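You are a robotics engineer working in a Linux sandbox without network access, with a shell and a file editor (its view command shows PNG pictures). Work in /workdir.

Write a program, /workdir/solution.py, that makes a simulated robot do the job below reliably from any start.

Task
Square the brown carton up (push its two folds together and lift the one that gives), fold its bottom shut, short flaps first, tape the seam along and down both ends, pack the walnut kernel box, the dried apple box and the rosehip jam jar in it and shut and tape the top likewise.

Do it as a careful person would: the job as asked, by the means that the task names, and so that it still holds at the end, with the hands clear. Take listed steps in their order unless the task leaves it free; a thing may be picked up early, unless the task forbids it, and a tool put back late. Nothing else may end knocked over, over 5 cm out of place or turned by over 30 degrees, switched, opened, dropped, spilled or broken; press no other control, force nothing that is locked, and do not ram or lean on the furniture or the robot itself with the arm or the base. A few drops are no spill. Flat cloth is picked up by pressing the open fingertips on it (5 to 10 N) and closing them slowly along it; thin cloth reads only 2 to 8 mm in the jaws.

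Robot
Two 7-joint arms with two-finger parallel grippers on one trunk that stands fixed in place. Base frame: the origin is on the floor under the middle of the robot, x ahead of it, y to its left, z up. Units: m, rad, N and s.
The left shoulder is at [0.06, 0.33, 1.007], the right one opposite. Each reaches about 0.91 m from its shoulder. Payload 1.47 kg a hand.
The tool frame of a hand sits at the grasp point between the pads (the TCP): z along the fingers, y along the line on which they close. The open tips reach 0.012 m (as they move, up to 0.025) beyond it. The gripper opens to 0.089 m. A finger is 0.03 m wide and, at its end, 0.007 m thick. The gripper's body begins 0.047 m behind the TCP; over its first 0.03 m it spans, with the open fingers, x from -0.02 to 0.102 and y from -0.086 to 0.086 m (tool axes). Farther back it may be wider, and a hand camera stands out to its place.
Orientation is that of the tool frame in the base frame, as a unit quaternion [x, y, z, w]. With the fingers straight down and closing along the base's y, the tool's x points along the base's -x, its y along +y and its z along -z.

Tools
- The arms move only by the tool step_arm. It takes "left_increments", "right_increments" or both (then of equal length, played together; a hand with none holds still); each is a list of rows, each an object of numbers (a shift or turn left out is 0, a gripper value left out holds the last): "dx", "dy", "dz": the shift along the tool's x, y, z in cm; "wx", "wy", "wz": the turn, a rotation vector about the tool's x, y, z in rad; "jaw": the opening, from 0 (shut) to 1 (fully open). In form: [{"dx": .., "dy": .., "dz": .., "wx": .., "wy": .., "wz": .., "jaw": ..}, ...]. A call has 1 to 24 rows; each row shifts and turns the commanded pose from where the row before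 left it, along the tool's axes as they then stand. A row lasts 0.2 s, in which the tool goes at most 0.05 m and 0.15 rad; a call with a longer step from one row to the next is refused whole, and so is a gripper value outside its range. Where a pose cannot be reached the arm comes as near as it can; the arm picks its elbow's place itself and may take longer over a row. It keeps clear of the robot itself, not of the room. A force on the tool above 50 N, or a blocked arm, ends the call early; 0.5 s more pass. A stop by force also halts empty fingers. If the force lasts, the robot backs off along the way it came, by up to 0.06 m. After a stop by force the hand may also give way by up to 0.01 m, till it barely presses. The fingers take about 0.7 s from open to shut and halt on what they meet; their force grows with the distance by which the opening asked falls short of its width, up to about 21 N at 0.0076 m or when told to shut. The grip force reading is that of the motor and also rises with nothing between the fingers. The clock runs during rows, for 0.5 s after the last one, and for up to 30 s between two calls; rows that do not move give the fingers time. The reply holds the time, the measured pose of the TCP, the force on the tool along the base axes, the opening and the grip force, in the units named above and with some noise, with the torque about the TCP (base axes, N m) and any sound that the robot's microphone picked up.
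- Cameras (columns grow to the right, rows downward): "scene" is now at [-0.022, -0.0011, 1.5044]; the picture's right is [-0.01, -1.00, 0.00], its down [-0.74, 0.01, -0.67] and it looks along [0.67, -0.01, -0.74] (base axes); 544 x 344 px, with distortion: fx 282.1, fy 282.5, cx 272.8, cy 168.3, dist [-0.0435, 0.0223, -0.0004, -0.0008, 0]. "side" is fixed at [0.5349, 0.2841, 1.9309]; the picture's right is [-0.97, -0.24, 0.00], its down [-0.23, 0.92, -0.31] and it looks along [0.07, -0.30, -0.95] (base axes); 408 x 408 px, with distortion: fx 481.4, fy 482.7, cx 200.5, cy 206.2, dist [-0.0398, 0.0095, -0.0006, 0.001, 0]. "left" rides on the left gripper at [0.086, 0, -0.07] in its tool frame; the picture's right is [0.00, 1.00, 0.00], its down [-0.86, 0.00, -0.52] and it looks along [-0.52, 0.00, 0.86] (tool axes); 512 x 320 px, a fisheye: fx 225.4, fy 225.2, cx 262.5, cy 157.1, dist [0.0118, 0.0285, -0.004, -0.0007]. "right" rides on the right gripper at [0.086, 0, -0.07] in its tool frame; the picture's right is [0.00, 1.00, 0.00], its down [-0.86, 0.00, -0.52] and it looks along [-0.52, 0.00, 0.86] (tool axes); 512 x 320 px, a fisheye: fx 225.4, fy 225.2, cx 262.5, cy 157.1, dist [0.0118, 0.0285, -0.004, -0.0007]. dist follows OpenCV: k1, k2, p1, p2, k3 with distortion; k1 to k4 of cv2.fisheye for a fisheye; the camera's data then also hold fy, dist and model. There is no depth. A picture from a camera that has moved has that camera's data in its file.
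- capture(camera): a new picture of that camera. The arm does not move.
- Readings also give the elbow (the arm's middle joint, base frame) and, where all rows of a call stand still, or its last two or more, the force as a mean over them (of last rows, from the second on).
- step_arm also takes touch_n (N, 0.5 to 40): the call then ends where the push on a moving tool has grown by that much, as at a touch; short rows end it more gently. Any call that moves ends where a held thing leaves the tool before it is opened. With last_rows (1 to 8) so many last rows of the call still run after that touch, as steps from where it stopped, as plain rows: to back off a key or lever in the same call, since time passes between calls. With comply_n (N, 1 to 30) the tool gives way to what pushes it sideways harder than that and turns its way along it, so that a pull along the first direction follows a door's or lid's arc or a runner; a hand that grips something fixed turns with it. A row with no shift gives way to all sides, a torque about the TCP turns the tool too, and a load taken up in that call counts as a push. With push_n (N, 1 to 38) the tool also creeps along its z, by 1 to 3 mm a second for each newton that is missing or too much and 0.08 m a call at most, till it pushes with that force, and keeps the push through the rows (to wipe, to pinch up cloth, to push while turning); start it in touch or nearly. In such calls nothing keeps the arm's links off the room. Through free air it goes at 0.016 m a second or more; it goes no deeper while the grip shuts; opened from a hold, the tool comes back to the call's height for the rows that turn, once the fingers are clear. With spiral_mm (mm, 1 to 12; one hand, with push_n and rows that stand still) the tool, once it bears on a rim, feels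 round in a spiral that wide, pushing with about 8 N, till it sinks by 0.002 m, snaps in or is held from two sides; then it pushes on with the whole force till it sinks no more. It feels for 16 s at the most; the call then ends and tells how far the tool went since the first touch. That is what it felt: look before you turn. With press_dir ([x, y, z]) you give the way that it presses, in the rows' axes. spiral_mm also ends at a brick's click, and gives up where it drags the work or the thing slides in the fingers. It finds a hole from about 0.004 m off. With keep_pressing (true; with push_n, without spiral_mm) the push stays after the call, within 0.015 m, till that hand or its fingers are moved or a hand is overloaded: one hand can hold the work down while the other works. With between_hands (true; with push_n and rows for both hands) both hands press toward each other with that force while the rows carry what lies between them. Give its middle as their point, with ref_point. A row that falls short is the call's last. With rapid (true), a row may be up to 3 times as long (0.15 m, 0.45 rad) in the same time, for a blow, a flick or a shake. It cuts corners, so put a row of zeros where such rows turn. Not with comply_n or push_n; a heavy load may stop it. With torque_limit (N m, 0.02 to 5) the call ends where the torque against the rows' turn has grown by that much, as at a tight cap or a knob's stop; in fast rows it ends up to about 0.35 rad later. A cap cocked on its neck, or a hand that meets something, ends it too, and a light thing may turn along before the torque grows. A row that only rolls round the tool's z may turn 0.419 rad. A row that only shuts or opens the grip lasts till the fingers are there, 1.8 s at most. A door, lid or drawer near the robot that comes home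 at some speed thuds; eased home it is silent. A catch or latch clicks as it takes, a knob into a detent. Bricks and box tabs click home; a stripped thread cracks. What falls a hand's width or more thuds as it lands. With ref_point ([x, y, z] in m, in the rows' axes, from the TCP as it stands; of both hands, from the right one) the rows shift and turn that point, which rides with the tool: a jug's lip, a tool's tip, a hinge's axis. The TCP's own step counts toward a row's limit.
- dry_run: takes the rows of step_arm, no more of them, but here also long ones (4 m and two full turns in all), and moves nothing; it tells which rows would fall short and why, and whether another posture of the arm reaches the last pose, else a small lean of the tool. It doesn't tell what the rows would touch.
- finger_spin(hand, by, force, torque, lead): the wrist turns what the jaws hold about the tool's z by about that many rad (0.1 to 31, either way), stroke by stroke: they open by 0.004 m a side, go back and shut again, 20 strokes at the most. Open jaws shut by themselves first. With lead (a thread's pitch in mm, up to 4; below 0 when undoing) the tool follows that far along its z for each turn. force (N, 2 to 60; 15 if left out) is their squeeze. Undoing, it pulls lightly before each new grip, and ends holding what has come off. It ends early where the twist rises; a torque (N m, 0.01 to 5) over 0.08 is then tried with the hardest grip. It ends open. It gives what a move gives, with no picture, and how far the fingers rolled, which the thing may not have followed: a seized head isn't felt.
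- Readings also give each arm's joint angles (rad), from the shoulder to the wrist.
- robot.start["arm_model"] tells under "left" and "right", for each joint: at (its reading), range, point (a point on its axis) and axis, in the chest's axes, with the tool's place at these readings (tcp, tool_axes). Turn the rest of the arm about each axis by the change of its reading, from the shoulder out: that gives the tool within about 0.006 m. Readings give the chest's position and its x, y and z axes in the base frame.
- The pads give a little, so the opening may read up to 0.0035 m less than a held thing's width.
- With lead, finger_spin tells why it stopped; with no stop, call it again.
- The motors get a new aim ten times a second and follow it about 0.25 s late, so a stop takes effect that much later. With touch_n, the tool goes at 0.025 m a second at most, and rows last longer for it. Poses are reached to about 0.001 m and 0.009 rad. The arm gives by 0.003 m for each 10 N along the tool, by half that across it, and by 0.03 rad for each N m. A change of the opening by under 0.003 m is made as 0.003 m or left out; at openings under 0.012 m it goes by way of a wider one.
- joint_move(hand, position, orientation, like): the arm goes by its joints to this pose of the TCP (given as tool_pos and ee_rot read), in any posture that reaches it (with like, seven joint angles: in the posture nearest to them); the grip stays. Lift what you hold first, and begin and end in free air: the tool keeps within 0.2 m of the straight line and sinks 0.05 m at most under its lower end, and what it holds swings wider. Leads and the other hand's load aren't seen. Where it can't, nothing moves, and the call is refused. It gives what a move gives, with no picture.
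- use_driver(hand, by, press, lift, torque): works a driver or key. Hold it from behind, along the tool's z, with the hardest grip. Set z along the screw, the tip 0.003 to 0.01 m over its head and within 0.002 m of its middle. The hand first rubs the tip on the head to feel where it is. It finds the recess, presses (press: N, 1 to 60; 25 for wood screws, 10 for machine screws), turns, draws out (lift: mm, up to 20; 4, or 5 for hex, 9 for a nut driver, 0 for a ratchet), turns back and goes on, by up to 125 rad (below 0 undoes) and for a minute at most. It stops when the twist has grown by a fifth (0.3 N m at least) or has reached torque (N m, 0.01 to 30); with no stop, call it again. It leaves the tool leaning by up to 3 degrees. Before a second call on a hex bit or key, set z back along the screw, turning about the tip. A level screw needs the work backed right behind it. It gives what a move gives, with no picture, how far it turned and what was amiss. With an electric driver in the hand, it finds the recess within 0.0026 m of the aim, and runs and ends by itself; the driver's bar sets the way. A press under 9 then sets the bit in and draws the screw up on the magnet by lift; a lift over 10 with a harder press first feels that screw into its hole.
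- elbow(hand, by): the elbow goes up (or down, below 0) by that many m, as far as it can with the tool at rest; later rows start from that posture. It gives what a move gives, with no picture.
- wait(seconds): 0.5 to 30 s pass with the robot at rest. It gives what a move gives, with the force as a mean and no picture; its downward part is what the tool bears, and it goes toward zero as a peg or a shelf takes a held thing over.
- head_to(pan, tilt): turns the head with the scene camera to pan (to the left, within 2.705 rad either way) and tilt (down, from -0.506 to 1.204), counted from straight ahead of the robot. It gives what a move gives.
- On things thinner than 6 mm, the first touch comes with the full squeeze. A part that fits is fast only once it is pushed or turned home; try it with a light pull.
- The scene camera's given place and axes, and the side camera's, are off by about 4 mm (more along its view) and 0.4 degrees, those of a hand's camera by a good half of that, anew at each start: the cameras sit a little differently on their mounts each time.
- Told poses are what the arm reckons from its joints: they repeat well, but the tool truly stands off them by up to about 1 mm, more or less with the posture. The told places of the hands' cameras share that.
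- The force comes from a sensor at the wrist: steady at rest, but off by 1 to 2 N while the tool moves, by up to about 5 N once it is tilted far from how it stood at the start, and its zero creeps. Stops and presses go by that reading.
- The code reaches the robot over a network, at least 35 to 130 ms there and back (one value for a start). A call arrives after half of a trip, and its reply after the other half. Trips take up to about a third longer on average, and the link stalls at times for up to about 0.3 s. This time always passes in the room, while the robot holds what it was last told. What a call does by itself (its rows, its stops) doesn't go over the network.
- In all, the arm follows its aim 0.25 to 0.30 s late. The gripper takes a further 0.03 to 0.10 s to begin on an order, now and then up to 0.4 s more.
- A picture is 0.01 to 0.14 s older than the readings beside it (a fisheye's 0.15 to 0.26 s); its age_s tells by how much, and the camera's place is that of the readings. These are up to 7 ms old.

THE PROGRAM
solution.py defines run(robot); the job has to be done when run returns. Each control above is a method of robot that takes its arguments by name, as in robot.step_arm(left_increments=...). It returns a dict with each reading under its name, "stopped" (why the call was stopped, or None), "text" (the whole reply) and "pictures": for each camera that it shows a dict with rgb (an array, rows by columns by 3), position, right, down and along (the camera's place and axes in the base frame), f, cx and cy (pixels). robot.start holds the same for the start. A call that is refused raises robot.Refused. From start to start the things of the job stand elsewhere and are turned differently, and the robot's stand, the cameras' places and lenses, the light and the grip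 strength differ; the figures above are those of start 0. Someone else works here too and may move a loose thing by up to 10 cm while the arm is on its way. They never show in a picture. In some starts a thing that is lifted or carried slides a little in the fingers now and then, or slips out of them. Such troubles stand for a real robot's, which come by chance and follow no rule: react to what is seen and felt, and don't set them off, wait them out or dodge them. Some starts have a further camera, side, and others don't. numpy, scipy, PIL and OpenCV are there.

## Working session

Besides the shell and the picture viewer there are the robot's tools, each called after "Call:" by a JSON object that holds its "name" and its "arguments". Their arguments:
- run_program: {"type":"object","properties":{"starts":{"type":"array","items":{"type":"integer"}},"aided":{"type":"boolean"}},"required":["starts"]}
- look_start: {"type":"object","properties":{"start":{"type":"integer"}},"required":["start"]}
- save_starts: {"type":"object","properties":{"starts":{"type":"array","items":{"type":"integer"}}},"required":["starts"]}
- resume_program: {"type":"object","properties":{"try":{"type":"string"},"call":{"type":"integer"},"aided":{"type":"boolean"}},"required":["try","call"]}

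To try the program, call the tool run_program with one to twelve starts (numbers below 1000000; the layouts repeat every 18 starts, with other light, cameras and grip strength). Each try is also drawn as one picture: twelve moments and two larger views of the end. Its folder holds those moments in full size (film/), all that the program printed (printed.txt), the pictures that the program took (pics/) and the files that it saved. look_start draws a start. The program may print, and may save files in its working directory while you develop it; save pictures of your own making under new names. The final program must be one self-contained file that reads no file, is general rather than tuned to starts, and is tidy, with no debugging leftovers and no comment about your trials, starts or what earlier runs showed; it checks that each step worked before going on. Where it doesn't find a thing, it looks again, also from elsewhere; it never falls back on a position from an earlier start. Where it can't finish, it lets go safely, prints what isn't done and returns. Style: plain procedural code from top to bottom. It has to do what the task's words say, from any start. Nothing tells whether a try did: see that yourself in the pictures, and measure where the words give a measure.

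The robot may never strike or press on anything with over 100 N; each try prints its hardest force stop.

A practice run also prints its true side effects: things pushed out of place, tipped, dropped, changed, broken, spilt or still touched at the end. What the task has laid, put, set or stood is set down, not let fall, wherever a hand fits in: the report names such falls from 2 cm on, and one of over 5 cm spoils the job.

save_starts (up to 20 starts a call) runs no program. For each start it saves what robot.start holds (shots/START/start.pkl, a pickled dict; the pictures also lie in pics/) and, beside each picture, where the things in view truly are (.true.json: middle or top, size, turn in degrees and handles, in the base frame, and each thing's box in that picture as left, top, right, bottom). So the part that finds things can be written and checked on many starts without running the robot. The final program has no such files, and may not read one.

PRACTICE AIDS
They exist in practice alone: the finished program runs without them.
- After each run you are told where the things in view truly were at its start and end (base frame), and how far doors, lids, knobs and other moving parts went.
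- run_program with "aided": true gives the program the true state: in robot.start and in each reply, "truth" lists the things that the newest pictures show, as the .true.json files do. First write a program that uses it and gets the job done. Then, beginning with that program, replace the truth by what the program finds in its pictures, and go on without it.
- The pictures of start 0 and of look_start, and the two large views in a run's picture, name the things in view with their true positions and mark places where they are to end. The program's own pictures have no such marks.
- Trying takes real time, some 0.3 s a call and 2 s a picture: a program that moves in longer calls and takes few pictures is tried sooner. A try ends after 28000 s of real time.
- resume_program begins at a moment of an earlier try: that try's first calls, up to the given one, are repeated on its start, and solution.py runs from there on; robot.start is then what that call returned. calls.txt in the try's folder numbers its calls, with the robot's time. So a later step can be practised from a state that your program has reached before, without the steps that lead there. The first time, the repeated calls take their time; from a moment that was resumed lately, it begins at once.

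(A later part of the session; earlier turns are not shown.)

```bash
cd /workdir && cat src/a_core.py
```

```text
"""Makes up a flat carton, tapes its bottom, packs three goods in it and tapes its top.

A pose is a pair (position, rotation matrix) in the base frame. The carton's axes are
ex (across the seam, away from the robot) and ey (along the seam, to the left).
"""
import re
from contextlib import suppress

import cv2
import numpy as np
from scipy.spatial.transform import Rotation

X, Y, Z = np.eye(3)
HANDS = ('left', 'right')
TIP = np.array([0, 0, 0.025])           # end of the shut fingers, in the tool's axes
CAMERA = np.array([0.086, 0, -0.07])     # the hand camera, in the tool's axes
FULL_JAW = 0.0887
ARM_LENGTH = 0.635                      # from the shoulder to the wrist, nearly stretched

TABLE = 0.74
LENGTH, WIDTH, HEIGHT, FLAP = 0.2, 0.143, 0.096, 0.07
WALL_SPAN = 0.14                        # a short wall, from crease to crease
BOTTOM_UP, UPRIGHT = 0.167, 0.098       # height of the upper creases over the table
FLOOR = 0.008                           # height of the inner bottom over the table
BOARD = TABLE + 0.009
SPOT, SPOT_HEADING = np.array([0.61, -0.2, TABLE]), 54     # where both arms can work on the standing carton
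GUN_SPOT = np.array([0.68, -0.53, TABLE])     # where the tape gun has room to turn round its middle
CARTON, GUN, JAR = 'carton', 'tape gun', 'rosehip jam jar'
GOODS = {'walnut kernel box': (0.085, 0.052, 0.040),
         'dried apple box': (0.095, 0.055, 0.036),
         JAR: (0.052, 0.052, 0.064)}
PINCH, PACKING_SLIDE = 0.015, 0.065
SPLAY_MOST, SPLAY, SPLAY_REST = -108, -82, -57      # the near top flap: overbent, held open, let go
LYING_TILT, GUN_TILT = 8, 3             # the fingers lean toward the tape gun's head: as it lies, as it hangs
ROLLER = np.array([0.186, 0.034, 0.003])    # the gun's roller from the grasp point: ahead, to the right, down
HUB = np.array([0.082, -0.028, -0.023])     # the top of the roll's hub, likewise
TOE = np.array([0.193, 0, 0.032])           # the front end of its plate, likewise
GUN_MIDDLE = 0.045                          # how far ahead of the grasp point its middle is
TAPING_POSTURE = np.array([-0.9, 1.0, 0.9, 1.4, 1.0, 0.8, 1.5])    # from here the right arm gets round the carton
ROLLER_RADIUS, HUB_RADIUS, ROLL_RADIUS = 0.012, 0.037, 0.054
COLOURS = {'red': (0.85, 0.26, 0.25, 0.13), 'green': (-0.14, 0.52, 0.14, 0.17),     # log(R/G), log(G/B) and their spreads
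           'gold': (0.24, 0.9, 0.14, 0.22), 'jam': (0.68, 0.42, 0.18, 0.16),
           'blue': (-0.3, -0.3, 0.22, 0.18), 'orange': (0.53, 0.95, 0.14, 0.25)}

link = {}       # the robot and what it told last
aim = {}        # the commanded pose of each hand
arms = {}       # the joints of each arm
laden = {}      # what each hand holds
seen = {}       # the place and heading in which each thing was seen last
heard = set()   # the sounds that were picked up
borrowed = {}   # where the tape gun lay and how it sat in the hand, until it is laid back


class GiveUp(Exception):
    """A step of the job cannot be done."""


# ---------------------------------------------------------------- geometry

def vec(*values):
    return np.array(values, float)


def unit(v):
    return np.asarray(v, float) / np.linalg.norm(v)


def sin(degrees):
    return np.sin(np.radians(degrees))


def cos(degrees):
    return np.cos(np.radians(degrees))


def turn(axis, degrees):
    return cv2.Rodrigues(np.asarray(axis, float) * np.radians(degrees))[0]


def turn_vector(rotation):
    return Rotation.from_matrix(rotation).as_rotvec()


def heading_of(v):
    return float(np.degrees(np.arctan2(v[1], v[0])))


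def wrap(degrees, period=360):
    return (degrees + period / 2) % period - period / 2


def pointing(heading, down=0):
    return vec(cos(heading) * cos(down), sin(heading) * cos(down), -sin(down))


def axes(heading):
    return pointing(heading), pointing(heading + 90)


def tool(fingers, camera):
    """The orientation with the fingers along one direction and the camera toward another."""
    z = unit(fingers)
    y = unit(np.cross(z, camera))
    return np.column_stack([np.cross(y, z), y, z])


def placed(point, rotation, spot=TIP):
    """The pose that brings a spot of the tool to a point."""
    return point - rotation @ spot, rotation


def tip_on(point, normal, rotation):
    """The pose in which the shut fingertips touch a face at a point."""
    half = 0.015 * abs(normal @ rotation[:, 0]) + 0.006 * abs(normal @ rotation[:, 1])
    return placed(point + half * normal, rotation)


def shifted(pose, by):
    return pose[0] + by, pose[1]


def backed(pose, by):
    return pose[0] - by * pose[1][:, 2], pose[1]


def tip_reach(width):
    """How far the fingertips reach beyond the grasp point at an opening."""
    return float(np.interp(width, [0, 0.02, 0.04, 0.06, 0.075, FULL_JAW],
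                           [0.025, 0.0245, 0.023, 0.02, 0.0165, 0.012]))


def between(a, b, part):
    swing = Rotation.from_rotvec(turn_vector(a[1].T @ b[1]) * part).as_matrix()
    return a[0] + (b[0] - a[0]) * part, a[1] @ swing


def steps_needed(a, b, step, swing):
    return max(1, int(np.ceil(max(np.linalg.norm(b[0] - a[0]) / step,
                                  np.linalg.norm(turn_vector(a[1].T @ b[1])) / swing))))


# ---------------------------------------------------------------- the arms

def read_arms(start):
    chest = np.array(start['chest position'])
    for hand, model in start['arm_model'].items():
        arms[hand] = dict(at=np.array(model['at']), limits=np.array(model['range']),
                          points=np.array(model['point']) + chest,
                          axes=np.array([unit(a) for a in model['axis']]),
                          tcp=np.array(model['tcp']) + chest,
                          rotation=Rotation.from_matrix(np.array(model['tool_axes']).T).as_matrix())


def forward(hand, joints):
    """The tool's pose and the joints' points and axes at these joint angles."""
    arm = arms[hand]
    rotation, shift = np.eye(3), np.zeros(3)
    points, directions = np.zeros((7, 3)), np.zeros((7, 3))
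    for i in range(7):
        points[i], directions[i] = rotation @ arm['points'][i] + shift, rotation @ arm['axes'][i]
        swing = cv2.Rodrigues(directions[i] * (joints[i] - arm['at'][i]))[0]
        rotation, shift = swing @ rotation, swing @ (shift - points[i]) + points[i]
    return (rotation @ arm['tcp'] + shift, rotation @ arm['rotation']), points, directions


def elbow_axes(hand, points):
    """Up and outward, seen across the line from the shoulder to the wrist."""
    line = unit(points[5] - points[1])
    up = unit(Z - line * line[2])
    return up, np.cross(up, line) * (1 if hand == 'left' else -1)


def solve(hand, target, joints, rounds=15, elbow=None):
    """The joint angles nearest to the given ones that reach a pose, and by how much they miss it.

    With elbow, the elbow also leans outward by that many degrees.
    """
    for _ in range(rounds):
        (position, rotation), points, directions = forward(hand, joints)
        error = np.r_[target[0] - position, 0.3 * turn_vector(target[1] @ rotation.T)]
        jacobian = np.vstack([np.cross(directions, position - points).T, 0.3 * directions.T])
        if elbow is not None:
            up, outward = elbow_axes(hand, points)
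            across = outward * cos(elbow) - up * sin(elbow)
            error = np.r_[error, (points[1] - points[3]) @ across]
            jacobian = np.vstack([jacobian, np.r_[np.cross(directions[:3], points[3] - points[:3]) @ across, np.zeros(4)]])
        miss = np.linalg.norm(error)
        if miss < 2e-4:
            break
        change = jacobian.T @ np.linalg.solve(jacobian @ jacobian.T + (1e-5 + 0.02 * miss) * np.eye(len(error)), error)
        joints = joints + change * min(1, 0.4 / np.abs(change).max())
    return joints, miss


def postures(hand, pose):
    """Joint angles for a pose, with the elbow more or less outward and the wrist bent either way."""
    reach = backed(pose, 0.29)[0] - arms[hand]['points'][1]
    inward = np.radians(heading_of(reach)) * (-1 if hand == 'left' else 1)
    for elbow in (10, 25, 42, 60):
        joints, miss = solve(hand, pose, vec(inward - 0.6, 0.6, 0.8, 1.7, -0.5, 1, 0), 60, elbow)
        flipped = joints * vec(1, 1, 1, 1, 1, -1, 1) + np.pi * vec(0, 0, 0, 0, 1, 0, 1)
        for found, error in ((joints, miss), solve(hand, pose, flipped, 60, elbow)):
            if error < 1e-3:
                yield wrap(found, 2 * np.pi)


def ease(hand, joints, path):
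    """How far, at the worst, the arm stays from its limits, its dead points and the table along a path."""
    low, high = arms[hand]['limits'].T
    worst = []
    for last, target in zip(path[:1] + path, path):
        count = steps_needed(last, target, 0.04, 0.2)
        for i in range(count):
            joints, miss = solve(hand, between(last, target, (i + 1) / count), joints)
            if miss > 1e-3:
                return -1
            points = forward(hand, joints)[1]
            up, outward = elbow_axes(hand, points)
            lean = np.arctan2((points[3] - points[1]) @ outward, (points[3] - points[1]) @ up)
            worst.append(min((joints - low).min(), (high - joints).min(), joints[3] - 0.5, lean + 0.35, 1.75 - lean,
                             0.15 + abs(joints[1]), 0.15 + abs(joints[5]),
                             10 * max(0.45 - points[5, 0], points[5, 2] - TABLE - 0.125)))
    return min(worst) + 0.1 * np.mean(worst)


# ---------------------------------------------------------------- moving

def call(name, **arguments):
    reply = getattr(link['robot'], name)(**arguments)
    if name != 'capture':
        link['reply'] = reply
        heard.update(re.findall(r'\w+', ' '.join(re.findall('heard:(.*)', reply['text']))))
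    return reply


def reading(hand, name):
    return link['reply'][hand + '_' + name]


def pose_of(hand):
    return np.array(reading(hand, 'tool_pos')), Rotation.from_quat(reading(hand, 'ee_rot')).as_matrix()


def force_on(hand):
    return np.array(reading(hand, 'wrist_force'))


def tip_of(hand):
    position, rotation = pose_of(hand)
    return position + rotation @ TIP


def rows_to(hand, poses, jaw):
    """The rows that take a hand's commanded pose through these poses."""
    rows = []
    for target in poses:
        position, rotation = aim[hand]
        values = np.r_[100 * rotation.T @ (target[0] - position), turn_vector(rotation.T @ target[1])]
        rows.append(dict(zip(('dx', 'dy', 'dz', 'wx', 'wy', 'wz'), np.round(values, 6).tolist())))
        if jaw is not None:
            rows[-1]['jaw'] = min(1.0, float(jaw) / FULL_JAW)
        aim[hand] = target
    return rows


def left_below(hand):
    """Notes that what a hand held has to be looked for below it. The goods may then stand on the board or beside it."""
    name = laden.pop(hand)
    place, heading = seen[name]
    seen[name] = np.r_[aim[hand][0][:2], (TABLE + BOARD) / 2 if name in GOODS else place[2]], heading
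    return name


def trouble_of(stop):
    """Words for a stop."""
    for hand in laden:
        if 'left the tool' in stop and (hand + ' hand' in stop or len(laden) == 1):
            return 'the %s slipped from the fingers' % left_below(hand)
    return 'the arms were stopped: ' + stop


def move(left=None, right=None, step=0.04, swing=0.13, rest=0, left_jaw=None, right_jaw=None, touch=None):
    """Takes each hand through its poses, in step with the other. True if a touch ended it."""
    paths = {hand: path if isinstance(path, list) else [path]
             for hand, path in zip(HANDS, (left, right)) if path is not None}
    jaws = dict(left=left_jaw, right=right_jaw)
    for hand in HANDS:
        if jaws[hand]:
            laden.pop(hand, None)
    poses, last = {hand: [] for hand in paths}, dict(aim)
    for i in range(max(len(path) for path in paths.values())):
        targets = {hand: path[min(i, len(path) - 1)] for hand, path in paths.items()}
        count = max(steps_needed(last[hand], targets[hand], step, swing) for hand in paths)
        for hand in paths:
            poses[hand] += [between(last[hand], targets[hand], (j + 1) / count) for j in range(count)]
        last = targets
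    for hand in paths:
        poses[hand] += [last[hand]] * rest
    for first in range(0, len(poses[hand]), 24):
        arguments = {hand + '_increments': rows_to(hand, poses[hand][first:first + 24], jaws[hand]) for hand in paths}
        reply = call('step_arm', **arguments, **({} if touch is None else {'touch_n': touch}))
        stop, wanted = reply['stopped'], dict(aim)
        if stop:
            aim.update({hand: pose_of(hand) for hand in HANDS})
        for hand, name in laden.items():
            if name != CARTON and reading(hand, 'width') < 0.008:
                raise GiveUp('the %s slipped from the fingers' % left_below(hand))
        if stop:
            if touch is not None and 'as was asked' in stop:
                return True
            if 'left the tool' not in stop or any(hand + ' hand' in stop for hand in laden):
                raise GiveUp(trouble_of(stop))
            done = first + int(re.search(r'\d+', stop)[0]) - 1
            remaining = [poses[hand][done:] if hand in paths else wanted[hand] for hand in HANDS]
            return move(*remaining, step, swing, 0, left_jaw, right_jaw, touch)
        for hand in paths:
            if hand + ' hand out of reach' in reply['text']:
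                aim[hand] = pose_of(hand)
                if np.linalg.norm(wanted[hand][0] - aim[hand][0]) > 0.015:
                    raise GiveUp('the %s hand cannot reach its place' % hand)
    return False


def go(hand, path, jaw=None, **options):
    return move(**{hand: path, hand + '_jaw': jaw}, **options)


def shift(hand, by, **options):
    return go(hand, shifted(aim[hand], by), **options)


def grip(hand, opening):
    """Sets the jaws, waits for them and tells their opening."""
    go(hand, aim[hand], jaw=opening, rest=5)
    return reading(hand, 'width')


def take(hand, name, least, most):
    """Shuts the jaws on a thing, and checks by their opening that they have it."""
    if not least < grip(hand, 0) < most:
        raise GiveUp('the %s hand missed the %s' % (hand, name))
    laden[hand] = name


def feel(hand, by, force=2.0):
    """Moves slowly until the hand touches something. True if it did. The other hand keeps its push."""
    other = HANDS[hand == 'left']
    pushing_toward = aim[other]
    touched = shift(hand, by, step=0.003, touch=force)
    if np.linalg.norm(pushing_toward[0] - aim[other][0]) > 0.002:
        go(other, pushing_toward, step=0.005)
    return touched


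def steady_force(hand):
    go(hand, aim[hand], rest=3)
    return force_on(hand)


def press(hand, direction, force, zero, depth=0.03):
    """Leans along a direction until the hand pushes with this force. True if it does."""
    gone = 0
    for _ in range(8):
        missing = force + (force_on(hand) - zero) @ direction
        if abs(missing) < 1.5:
            return True
        more = float(np.clip(0.0007 * missing, -0.008, min(0.008, depth - gone)))
        gone += more
        shift(hand, more * direction, step=0.004, rest=3)
    return False


def lowest(hand, joints):
    """The height of the lowest part of the hand, or of the tape gun in it."""
    position, rotation = forward(hand, joints)[0]
    spots = [2 * TIP, 1.2 * CAMERA, vec(0, 0.08, -0.06), vec(0, -0.08, -0.06)]
    if hand == 'right' and hand in laden:
        spots.append(turn(Y, -GUN_TILT) @ TOE)
    return position[2] + min(rotation[2] @ spot for spot in spots)


def swing_to(hand, goal):
    """Takes the arm through free air to these joint angles. Where the hand would dip on the way, the shoulder lifts it."""
    for step in (0.6, 0.3, 0.15, 0.15):
        start = np.array(reading(hand, 'joint angles'))

        def way(part, lift):
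            return start + (goal - start) * part - lift * sin(180 * part) * np.eye(7)[1]

        floor = min(lowest(hand, start), lowest(hand, goal), 1.0) - 0.01
        lift = max(np.arange(0, 1.1, 0.1), key=lambda lift: min(
            [floor] + [lowest(hand, way(part, lift)) for part in np.linspace(0.1, 0.9, 9)]))
        count = int(max(np.abs(goal - start).max(), 4 * lift) / step) + 1
        for joints in (way((i + 1) / count, lift) for i in range(count)):
            pose = forward(hand, joints)[0]
            try:
                reply = call('joint_move', hand=hand, position=pose[0].tolist(), like=joints.tolist(),
                             orientation=Rotation.from_matrix(pose[1]).as_quat().tolist())
            except link['robot'].Refused as refusal:
                note('refused', hand, joints, refusal)
                if step > 0.15:
                    break
                continue
            aim[hand] = pose
            if reply['stopped']:
                aim.update({hand: pose_of(hand) for hand in HANDS})
                raise GiveUp(trouble_of(reply['stopped']))
        if np.abs(goal - reading(hand, 'joint angles')).max() < 0.25:
            return
    raise GiveUp('the %s arm did not get into its posture' % hand)


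def plan(hand, paths):
    """The ease of the easiest of these paths, its number and the best posture to begin it in."""
    choices = [(ease(hand, joints, path), i, joints) for i, path in enumerate(paths) for joints in postures(hand, path[0])]
    return max(choices, key=lambda choice: choice[0], default=(-1, 0, None))


def enter(hand, *paths):
    """Swings the arm to the start of the easiest of these paths, in the best posture for it. Tells which."""
    score, i, joints = plan(hand, paths)
    if score < 0.06 or link.get("verbose"): note('enter', hand, i, score, joints)
    if score < 0:
        raise GiveUp('the %s hand cannot reach its work' % hand)
    swing_to(hand, joints)
    return i


def rise(hand, height=1.08):
    """Lifts the hand, and draws it in as far as the arm's length asks."""
    lift = max(0, height - aim[hand][0][2]) * Z
    points = forward(hand, reading(hand, 'joint angles'))[1]
    wrist = points[5] + lift - points[1]
    excess = np.linalg.norm(wrist[:2]) - np.sqrt(ARM_LENGTH ** 2 - wrist[2] ** 2)
    shift(hand, lift - max(0, excess) * pointing(heading_of(wrist)))


def park(hand):
    """Lifts the hand clear and swings it out of the head camera's view."""
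    rise(hand)
    swing_to(hand, vec(-1.3, 0.25, 0.8, 1.7, -0.2, 1.5, -0.4))


def let_go(hand):
    """Lowers what the hand holds until it rests, and opens the fingers."""
    feel(hand, min(0, TABLE + 0.005 - tip_of(hand)[2]) * Z)
    if laden[hand] != CARTON:
        left_below(hand)
    grip(hand, reading(hand, 'width') + 0.014)


def withdraw(hand):
    """Lifts the hand clear. It lets go of what it holds, but for the tape gun, which it lifts only near the carton."""
    if laden.get(hand) == GUN:
        if aim[hand][0][1] > GUN_SPOT[1] + 0.08:
            rise(hand, 1.16)
        return
    if hand in laden:
        let_go(hand)
    if aim[hand][0][2] < 1.0:
        go(hand, backed(aim[hand], 0.05), step=0.02)
        rise(hand, 1.04)


def attempt(hands, step, *arguments):
    """Does a step. If it goes wrong, takes these hands clear and begins it anew."""
    for tries_left in (3, 2, 1, 0):
        try:
            return step(*arguments)
        except GiveUp as trouble:
            if not tries_left:
                raise
            print('Trying again, because %s.' % trouble)
            for hand in hands:
                with suppress(GiveUp):
                    withdraw(hand)


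def view_from(hand, point, distance=0.31):
    """Brings the hand's camera to a clear view of a point."""
    outward = heading_of(point - arms[hand]['points'][1])
    for lean in (15, 30, 45):
        views = [[placed(point - distance * pointing(heading, 105 - lean),
                         tool(pointing(heading, 90 - lean), pointing(heading)), CAMERA)]
                 for heading in outward + vec(0, -25, 25)]
        if plan(hand, views)[0] > 0.3:
            break
    enter(hand, *views)
```

```bash
cd /workdir && cat src/b_see.py
```

```text
# ---------------------------------------------------------------- pictures

def project(picture, points):
    """The pixels at which points show."""
    x, y, z = [(points - picture['position']) @ picture[axis] for axis in ('right', 'down', 'along')]
    k = picture['dist']
    if picture['model'] == 'fisheye':
        across = np.hypot(x, y) + 1e-9
        angle = np.arctan2(across, z)
        scale = angle * np.polyval([k[3], k[2], k[1], k[0], 1], angle ** 2) / across
    else:
        z = np.maximum(z, 1e-3)
        scale = np.polyval([k[1], k[0], 1], (x * x + y * y) / (z * z)) / z
    return np.stack([picture['cx'] + picture['f'] * x * scale, picture['cy'] + picture['fy'] * y * scale], -1)


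def edge_maps(log):
    """For each of twelve directions, how clearly a step of colour or a thin line runs that way through each pixel.

    Card and wood differ mostly in tint, so that counts most.
    """
    colours = log @ np.array([[2, 2, 2], [-17, 30, -13], [5, 0, -5]], np.float32).T
    columns, rows = np.meshgrid(np.arange(-9, 10), np.arange(-9, 10))
    maps = []
    for angle in range(0, 180, 15):
        along, across = columns * cos(angle) + rows * sin(angle), (rows * cos(angle) - columns * sin(angle)) / 1.5
        bell = np.exp(-(along / 4) ** 2 / 2 - across ** 2 / 2)
        step, line = across * bell, (across ** 2 - np.average(across ** 2, weights=bell)) * bell
        maps.append(np.sqrt(sum((cv2.filter2D(colours, -1, 2 * kernel / np.abs(kernel).sum()) ** 2).sum(-1)
                                for kernel in (step, 1.3 * line))))
    maps = np.dstack(maps)
    nearby = cv2.blur(cv2.dilate(maps.max(-1), np.ones((7, 7))), (7, 7))
    return (maps - maps.mean(-1, keepdims=True)) / (0.6 + 0.6 * nearby[..., None])


def clear_view(picture, pose, width):
    """Which pixels of a hand's camera are not taken up by its fingers, its body or the lens's rim."""
    clear = np.zeros(picture['rgb'].shape[:2], np.uint8)
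    cv2.circle(clear, (round(picture['cx']), round(picture['cy'])), round(1.1 * picture['f']), 1, -1)
    end = tip_reach(width)
    for side in (1, -1):
        for near, far, inner, outer, half in ((end - 0.04, end, width / 2, width / 2 + 0.011, 0.015),
                                              (-0.045, end - 0.04, width / 2, 0.03 + 0.5 * width, 0.018),
                                              (-0.07, -0.047, 0, 0.05 + 0.42 * width, 0.022)):
            corners = vec(*[(x, side * y, z) for x in (-half, half) for y in (inner, outer) for z in (near, far)])
            pixels = project(picture, pose[0] + corners @ pose[1].T)
            cv2.fillConvexPoly(clear, cv2.convexHull(np.round(pixels).astype(np.int32)), 0)
    return cv2.erode(clear, np.ones((9, 9))).astype(np.float32)


def prepared(picture, clear):
    """Adds the picture's edges and, for each of the known colours, how well each pixel matches it."""
    rgb = picture['rgb'].astype(np.float32)
    log = np.log(rgb + 0.05 * np.median(rgb) + 1)
    hue = cv2.GaussianBlur(log[..., :2] - log[..., 1:], (0, 0), 0.7)
    paint = np.dstack([np.exp(-(((hue - colour[:2]) / colour[2:]) ** 2).sum(-1) / 2) for colour in COLOURS.values()])
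    clear = clear[..., None]
    return dict(picture, clear=clear, edges=edge_maps(log) * clear, paint=paint.astype(np.float32) * clear)


def look(*cameras):
    """Fresh pictures from these cameras."""
    hands = {camera: aim[camera] for camera in cameras if camera in HANDS}
    if hands:
        move(**hands, rest=1)
    pictures = []
    for camera in cameras:
        picture = call('capture', camera=camera)['pictures'][camera]
        pictures.append(prepared(picture, clear_view(picture, pose_of(camera), reading(camera, 'width'))
                                 if camera in HANDS else np.ones(picture['rgb'].shape[:2], np.float32)))
    return pictures


def sample(maps, pixels, layers):
    """The values of a stack of maps at pixels, each from its own layer; 0 outside the picture."""
    height, width, depth = maps.shape
    corner = np.floor(pixels).astype(int)
    part = pixels - corner
    within = (corner >= 0).all(-1) & (corner < (width - 1, height - 1)).all(-1)
    index = np.where(within, (corner[..., 1] * width + corner[..., 0]) * depth + layers, 0)
    upper, lower = [maps.take(index + row) * (1 - part[..., 0]) + maps.take(index + row + depth) * part[..., 0]
                    for row in (0, width * depth)]
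    return within * (upper * (1 - part[..., 1]) + lower * part[..., 1])


# ---------------------------------------------------------------- shapes

def pieces(start, end):
    count = max(1, round(np.linalg.norm(end - start) / 0.012))
    points = np.linspace(start, end, count + 1)
    return list(zip(points[:-1], points[1:]))


def ring(middle, radius, count):
    around = np.linspace(0, 360, count + 1)
    return middle + radius * np.stack([cos(around), sin(around), 0 * around], -1)


def circle(middle, radius, count=24):
    points = ring(middle, radius, count)
    return list(zip(points[:-1], points[1:]))


def outline(panel):
    corner, a, b = panel
    return pieces(corner, corner + a) + pieces(corner + b, corner + a + b) \
        + pieces(corner, corner + b) + pieces(corner + a, corner + a + b)


def block(low, high):
    """The top and the four sides of a block, each as a corner and two sides."""
    x, y, z = np.diag(high - low)
    return [(low + z, x, y), (low, x, z), (low + y, x, z), (low, y, z), (low + x, y, z)]


def shape(panels, lines, spots=(), unlike=()):
    """A thing in its own frame: panels that hide what is behind them, short pieces of its edges,
    spots that have a colour and spots beside it that have not."""
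    return dict(panels=np.reshape(panels, (-1, 3, 3)), lines=np.reshape(lines, (-1, 2, 3)),
                spots=np.reshape([spot[0] for spot in [*spots, *unlike]], (-1, 3)),
                colours=np.array([list(COLOURS).index(spot[1]) for spot in [*spots, *unlike]], int),
                signs=np.r_[np.ones(len(spots)), -np.ones(len(unlike))])


def carton_panels(angle, upper, lower):
    """The walls and flaps of the upright carton, from the middle of its walls.

    The angle is that between two walls; upper holds the inward angles of the near, far, left and right flap.
    """
    span = WALL_SPAN * (X * sin(angle) - Y * cos(angle)) + 0.005 * X
    near_right = -span / 2 - (LENGTH + 0.002) / 2 * Y - HEIGHT / 2 * Z
    length = (LENGTH + 0.002) * Y
    walls = [(near_right, length), (near_right + span + length, -length),
             (near_right + length, span), (near_right + span, -span)]
    panels = []
    for i, ((corner, side), bend) in enumerate(zip(walls, upper)):
        inward, gap, inset = np.cross(unit(side), Z), 0.003 * unit(side), 0.004 * Z * (i > 1)
        panels += [(corner + inset, side, HEIGHT * Z - 2 * inset),
                   (corner + HEIGHT * Z - inset + gap, side - 2 * gap, FLAP * (Z * cos(bend) + inward * sin(bend)))]
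        if lower:
            panels.append((corner + inset + gap, side - 2 * gap, -FLAP * Z))
    return np.array(panels)


def edges_of(panels):
    return [piece for panel in panels for piece in outline(panel)]


def standing_shape(height, flaps=(0, 0, 0, 0)):
    """The carton on the table with its upper creases at this height. What lies deep inside is too dark to count."""
    panels = carton_panels(87, flaps, height > HEIGHT + FLAP / 2)
    panels[:, 0] += (height - HEIGHT / 2) * Z
    dark = vec(0.004 - WIDTH / 2, 0.002 - LENGTH / 2, height - 0.012), (WIDTH - 0.008) * X, (LENGTH - 0.004) * Y
    return shape([*panels, dark], edges_of(panels))


def taped_shape(height):
    """The shut carton without its seam, which the tape hides."""
    thing = standing_shape(height, (90, 90, 90, 90))
    return dict(thing, lines=thing['lines'][np.abs(thing['lines'][..., 0]).max(1) > 0.015])


def lying_shape(angle):
    """The carton lying on a long wall, from the middle of that wall."""
    panels = carton_panels(angle, (0, 0, 0, 0), True) @ turn(Y, -90).T
    panels[:, 0] += (WALL_SPAN * (Z * sin(angle) - Y * cos(angle)) + 0.009 * Z) / 2
    return shape(panels, edges_of(panels))


def good_shape(name):
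    length, width, height = GOODS[name]
    if length == width:
        lid = [(point, 'gold') for radius in (0.009, 0.02) for point in ring(height * Z, radius, 8)[1:]]
        jam = [(point, 'jam') for point in ring(0.03 * Z, width / 2, 8)[1:]]
        return shape(block(vec(-0.017, -0.017, 0), vec(0.017, 0.017, height - 0.002)), circle((height - 0.001) * Z, 0.025),
                     lid + jam, [(point, 'gold') for point in ring(0.055 * Z, 0.042, 18)[1:]])
    colour = 'green' if 'walnut' in name else 'red'
    panels = block(vec(-length / 2, -width / 2, 0), vec(length / 2, width / 2, height))
    rim = [(vec(x * (length / 2 - 0.004), y * (width / 2 - 0.004), height), colour)
           for x in (-1, -0.5, 0, 0.5, 1) for y in (-1, 0, 1) if abs(x) == 1 or y]
    sides = [(corner + i * a + j * b, colour) for corner, a, b in panels[1:] for i in (0.15, 0.85) for j in (0.15, 0.85)]
    return shape(panels, edges_of(panels), rim + sides)


def gun_shape():
    """The tape gun as it lies, from its grasp point."""
    hub, handle = HUB * (1, -1, -1), block(vec(-0.105, -0.011, -0.016), vec(0.021, 0.011, 0.012))[0]
    return shape([], circle(hub, HUB_RADIUS) + circle(hub, ROLL_RADIUS) + outline(handle),
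                 [(point, 'blue') for point in ring(hub, 0.026, 8)[1:]]
                 + [(point, 'orange') for point in ring(hub, 0.046, 8)[1:]]
                 + [(vec(x, 0, 0.012), 'blue') for x in np.linspace(-0.095, 0.01, 12)])


# ---------------------------------------------------------------- finding things

def unhidden(points, panels, eye):
    """Which points no panel hides from an eye."""
    clear = np.ones(len(points), bool)
    for corner, a, b in panels:
        basis = np.linalg.inv(np.column_stack([a, b, unit(np.cross(a, b))]))
        origin, ends = basis @ (eye - corner), (points - corner) @ basis.T
        through = (origin[2] * ends[:, 2] < 0) & (np.abs(ends[:, 2]) > 0.001)
        hits = origin + (ends - origin) * (origin[2] / (origin[2] - ends[:, 2] + 1e-12))[:, None]
        clear &= ~(through & (hits[:, :2] > 0).all(1) & (hits[:, :2] < 1).all(1))
    return clear


def search(score, start, spans, steps, rounds):
    """The values near start with the best score, from ever finer grids round the best ones so far.

    The score is asked for many rows of values at once, and for the number of the round.
    """
    def grid(spans, steps):
        ranges = [np.arange(-round(span / step), round(span / step) + 1) * step for span, step in zip(spans, steps)]
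        return np.stack(np.meshgrid(*ranges), -1).reshape(-1, len(start))

    steps = np.array(steps, float)
    rows = start + grid(spans, steps)
    for level in range(rounds):
        scores = np.concatenate([score(rows[i:i + 1000], level) for i in range(0, len(rows), 1000)])
        best = rows[np.argsort(-scores)[:60 // (level + 1)]]
        steps = steps / 2
        rows = np.unique((best[:, None] + grid(np.minimum(spans, steps), steps)).reshape(-1, len(start)).round(6), axis=0)
    return best[0]


def drawn(picture, lines):
    """The middles of short lines in a picture, and the numbers of their directions."""
    ends = project(picture, lines)
    way = ends[..., 1, :] - ends[..., 0, :]
    return ends.mean(-2), np.round(np.arctan2(way[..., 1], way[..., 0]) / np.radians(15)).astype(int) % 12


def visible_parts(thing, picture, pose):
    """What a picture would show of a thing in a pose: pieces of edge, none twice, and spots, their colours and weights."""
    eye = pose[1].T @ (picture['position'] - pose[0])
    lines = thing['lines'][unhidden(thing['lines'].mean(1), thing['panels'], eye)]
    middles, directions = drawn(picture, pose[0] + lines @ pose[1].T)
    same = (np.linalg.norm(middles[:, None] - middles, axis=-1) < picture['f'] / 70) \
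        & (np.abs(wrap(directions[:, None] - directions, 12)) < 2)
    kept = []
    for i in range(len(lines)):
        if not same[i, kept].any():
            kept.append(i)
    shown = unhidden(thing['spots'], thing['panels'], eye)
    signs = thing['signs'][shown]
    return lines[kept], thing['spots'][shown], thing['colours'][shown], signs / max(1, (signs > 0).sum())


def agreement(thing, pictures, poses, guess, step):
    """A function that tells how well the pictures show a thing, for rows of values that poses turns into its poses."""
    pose = [part[0] for part in poses(np.array([guess]))]
    parts = [visible_parts(thing, picture, pose) for picture in pictures]
    blurred = {}

    def score(rows, level):
        positions, rotations = poses(rows)
        total = 0
        for i, (picture, (lines, spots, colours, weights)) in enumerate(zip(pictures, parts)):
            if (i, level) not in blurred:
                distance = np.linalg.norm(pose[0] + lines.mean(1) @ pose[1].T - picture['position'], axis=1).mean()
                spread = max(0.3, 0.5 * step * picture['f'] / distance / 2 ** level)
                edges, paint = [cv2.GaussianBlur(picture[key], (0, 0), spread) for key in ('edges', 'paint')]
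                blurred[i, level] = edges * np.hypot(1, spread / 2), paint
            edges, paint = blurred[i, level]
            ends, dots = [positions[:, None] + points.reshape(-1, 3) @ rotations.transpose(0, 2, 1)
                          for points in (lines, spots)]
            total = total + sample(edges, *drawn(picture, ends.reshape(len(rows), -1, 2, 3))).sum(1) \
                + len(lines) * sample(paint, project(picture, dots), colours) @ weights
        return total

    return score


def quality(thing, pictures, pose):
    """How clearly the pictures show a thing in a pose: its edges count up to about 0.7, its colours up to 1."""
    edges, paint = np.zeros(2), np.zeros(2)
    for picture in pictures:
        lines, spots, colours, weights = visible_parts(thing, picture, pose)
        middles, directions = drawn(picture, pose[0] + lines @ pose[1].T)
        dots = project(picture, pose[0] + spots @ pose[1].T)
        edges += sample(picture['edges'], middles, directions).sum(), sample(picture['clear'], middles, 0).sum()
        paint += sample(picture['paint'], dots, colours) @ weights, sample(picture['clear'], dots, 0) @ weights.clip(0)
    return edges[0] / max(edges[1], 0.1 * len(thing['lines']), 15) + paint[0] / max(paint[1], 0.5)


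def fit(thing, pictures, place, heading, reach, swing):
    """The place and heading near these at which a thing fits the pictures best, and how well it fits there."""
    def poses(rows):
        rotations = Rotation.from_rotvec(np.outer(rows[:, 2], Z), degrees=True).as_matrix()
        return np.c_[rows[:, :2], np.full(len(rows), place[2])], rotations

    size = np.linalg.norm(thing['lines'][..., :2], axis=-1).mean()

    def refined(start, reach, swing, step):
        score = agreement(thing, pictures, poses, start, step)
        return search(score, start, (*np.broadcast_to(reach, 2), swing), (step, step, np.degrees(step / size)), 4)

    fits = []
    for scope in ((0.024, min(swing, 10), 0.008), (reach, swing, 0.012))[:1 + (np.max(reach) > 0.03)]:
        x, y, angle = refined(refined(vec(place[0], place[1], heading), *scope), 0.008, min(swing, 0.4 / size), 0.004)
        fits.append((vec(x, y, place[2]), angle, quality(thing, pictures, (vec(x, y, place[2]), turn(Z, angle)))))
    return fits[-1] if fits[-1][2] > 1.1 * fits[0][2] else fits[0]


def sight(name, thing, pictures, reach=0.12, swing=30):
    """Looks for a thing round where it was seen last. True if it shows; its place is then noted."""
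    place, heading, clarity = fit(thing, pictures, *seen[name], reach, swing * (name != JAR))
    close, far = {CARTON: (0.15, 0.2), GUN: (1.0, 0.48)}.get(name, (0.48, 0.48))
    if clarity > (close if pictures[0]['model'] == 'fisheye' else far):
        seen[name] = place, heading
        return True
    return False


def find(name, thing, hand):
    """Looks at a thing with a hand's camera. If it does not show, searches with the head's and looks from elsewhere."""
    top = np.r_[thing['lines'].mean((0, 1))[:2], thing['lines'][..., 2].max()]
    for aside in (0, 0, 0.12, -0.12):
        view_from(hand, seen[name][0] + turn(Z, seen[name][1]) @ top + aside * Y, 0.36 if top[2] < 0.02 else 0.3)
        if sight(name, thing, look(hand), *((0.22, 180) if name == GUN else (0.12 + abs(aside), 40))):
            return seen[name]
        park(hand)
        sight(name, thing, look('scene'), 0.3, {CARTON: 45, GUN: 180}.get(name, 90))
    raise GiveUp('the %s was not found' % name)


def confirm(name, thing, *cameras):
    """Looks again from close by, and tells the thing's place if it is still where the hand is heading."""
    place, heading = seen[name]
    if not sight(name, thing, look(*cameras)) or np.linalg.norm(seen[name][0] - place) > 0.018 \
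            or abs(seen[name][1] - heading) > 7:
        raise GiveUp('the %s is no longer where it was' % name)
    return seen[name]


def survey():
    """Takes the arms out of the way and looks over the table for everything."""
    for hand in HANDS:
        park(hand)
    call('head_to', pan=-0.2, tilt=0.85)
    pictures = look('scene')
    seen.update({CARTON: (vec(0.68, -0.2, TABLE), 0), GUN: (vec(0.68, -0.52, TABLE + 0.032), 0)})
    sight(CARTON, lying_shape(2), pictures, (0.15, 0.25), 40)
    sight(GUN, gun_shape(), pictures, (0.17, 0.25), 60)
    for name in GOODS:
        seen[name] = vec(0.73, 0.15, BOARD), 0
        if not sight(name, good_shape(name), pictures, (0.23, 0.3), 90):
            find(name, good_shape(name), 'left')
            park('left')


def taped(picture, points, across):
    """Whether tape, which is much more orange than the card beside it, lies over all these points. Slivers do not count."""
    log = np.log(cv2.blur(picture['rgb'].astype(np.float32), (3, 3)) + 3)
    orange = cv2.morphologyEx(log[..., 0] - log[..., 2], cv2.MORPH_CLOSE, np.ones((7, 7)))[..., None]
    on, beside = [sample(orange, project(picture, vec(points + aside, points - aside)), 0)
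                  for aside in (0.01 * across, 0.05 * across)]
    quiet('tape', on.min(0) - beside.mean(0))
    return (on.min(0) - beside.mean(0)).min() > 0.14


def gun_in_hand():
    """By its roll: how far the gun has slid in the fingers, in its own axes, and the tilt of the fingers against it."""
    pictures = look('right')
    position, rotation = pose_of('right')

    def tilted(angles):
        return rotation @ Rotation.from_rotvec(np.outer(-angles, Y), degrees=True).as_matrix()

    def about_grasp(rows):
        return position + np.einsum('nij,nj->ni', tilted(rows[:, 3]), HUB + rows[:, :3]), tilted(rows[:, 3])

    def about_hub(rows):
        return position + rows[:, :3] @ rotation.T, tilted(rows[:, 3])

    rims = circle(0 * Z, HUB_RADIUS, 60) + circle(0 * Z, ROLL_RADIUS, 60)
    paint = [(point, colour) for radius, colour in ((0.031, 'blue'), (0.045, 'orange'))
             for point in ring(0 * Z, radius, 12)[1:]]
    roll = shape([], rims, paint, [(point, 'blue') for point in ring(0 * Z, 0.045, 24)[1:]])
    start = vec(0.012, 0, 0, 9)
    rough = search(agreement(roll, pictures, about_grasp, start, 0.002), start,
                   (0.028, 0.006, 0, 15), (0.002, 0.002, 1, 1.5), 3)
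    start = np.r_[turn(Y, -rough[3]) @ (HUB + rough[:3]), rough[3]]
    best = search(agreement(shape([], rims), pictures, about_hub, start, 0.001), start,
                  (0.004, 0.001, 0.004, 10), (0.001, 0.001, 0.001, 2), 4)
    clarity = quality(roll, pictures, [part[0] for part in about_hub(best[None])])
    quiet('in hand', turn(Y, best[3]) @ best[:3] - HUB, best[3], clarity)
    if clarity < 0.7:
        raise GiveUp('the tape gun has slid far through the fingers')
    return turn(Y, best[3]) @ best[:3] - HUB, best[3]
```

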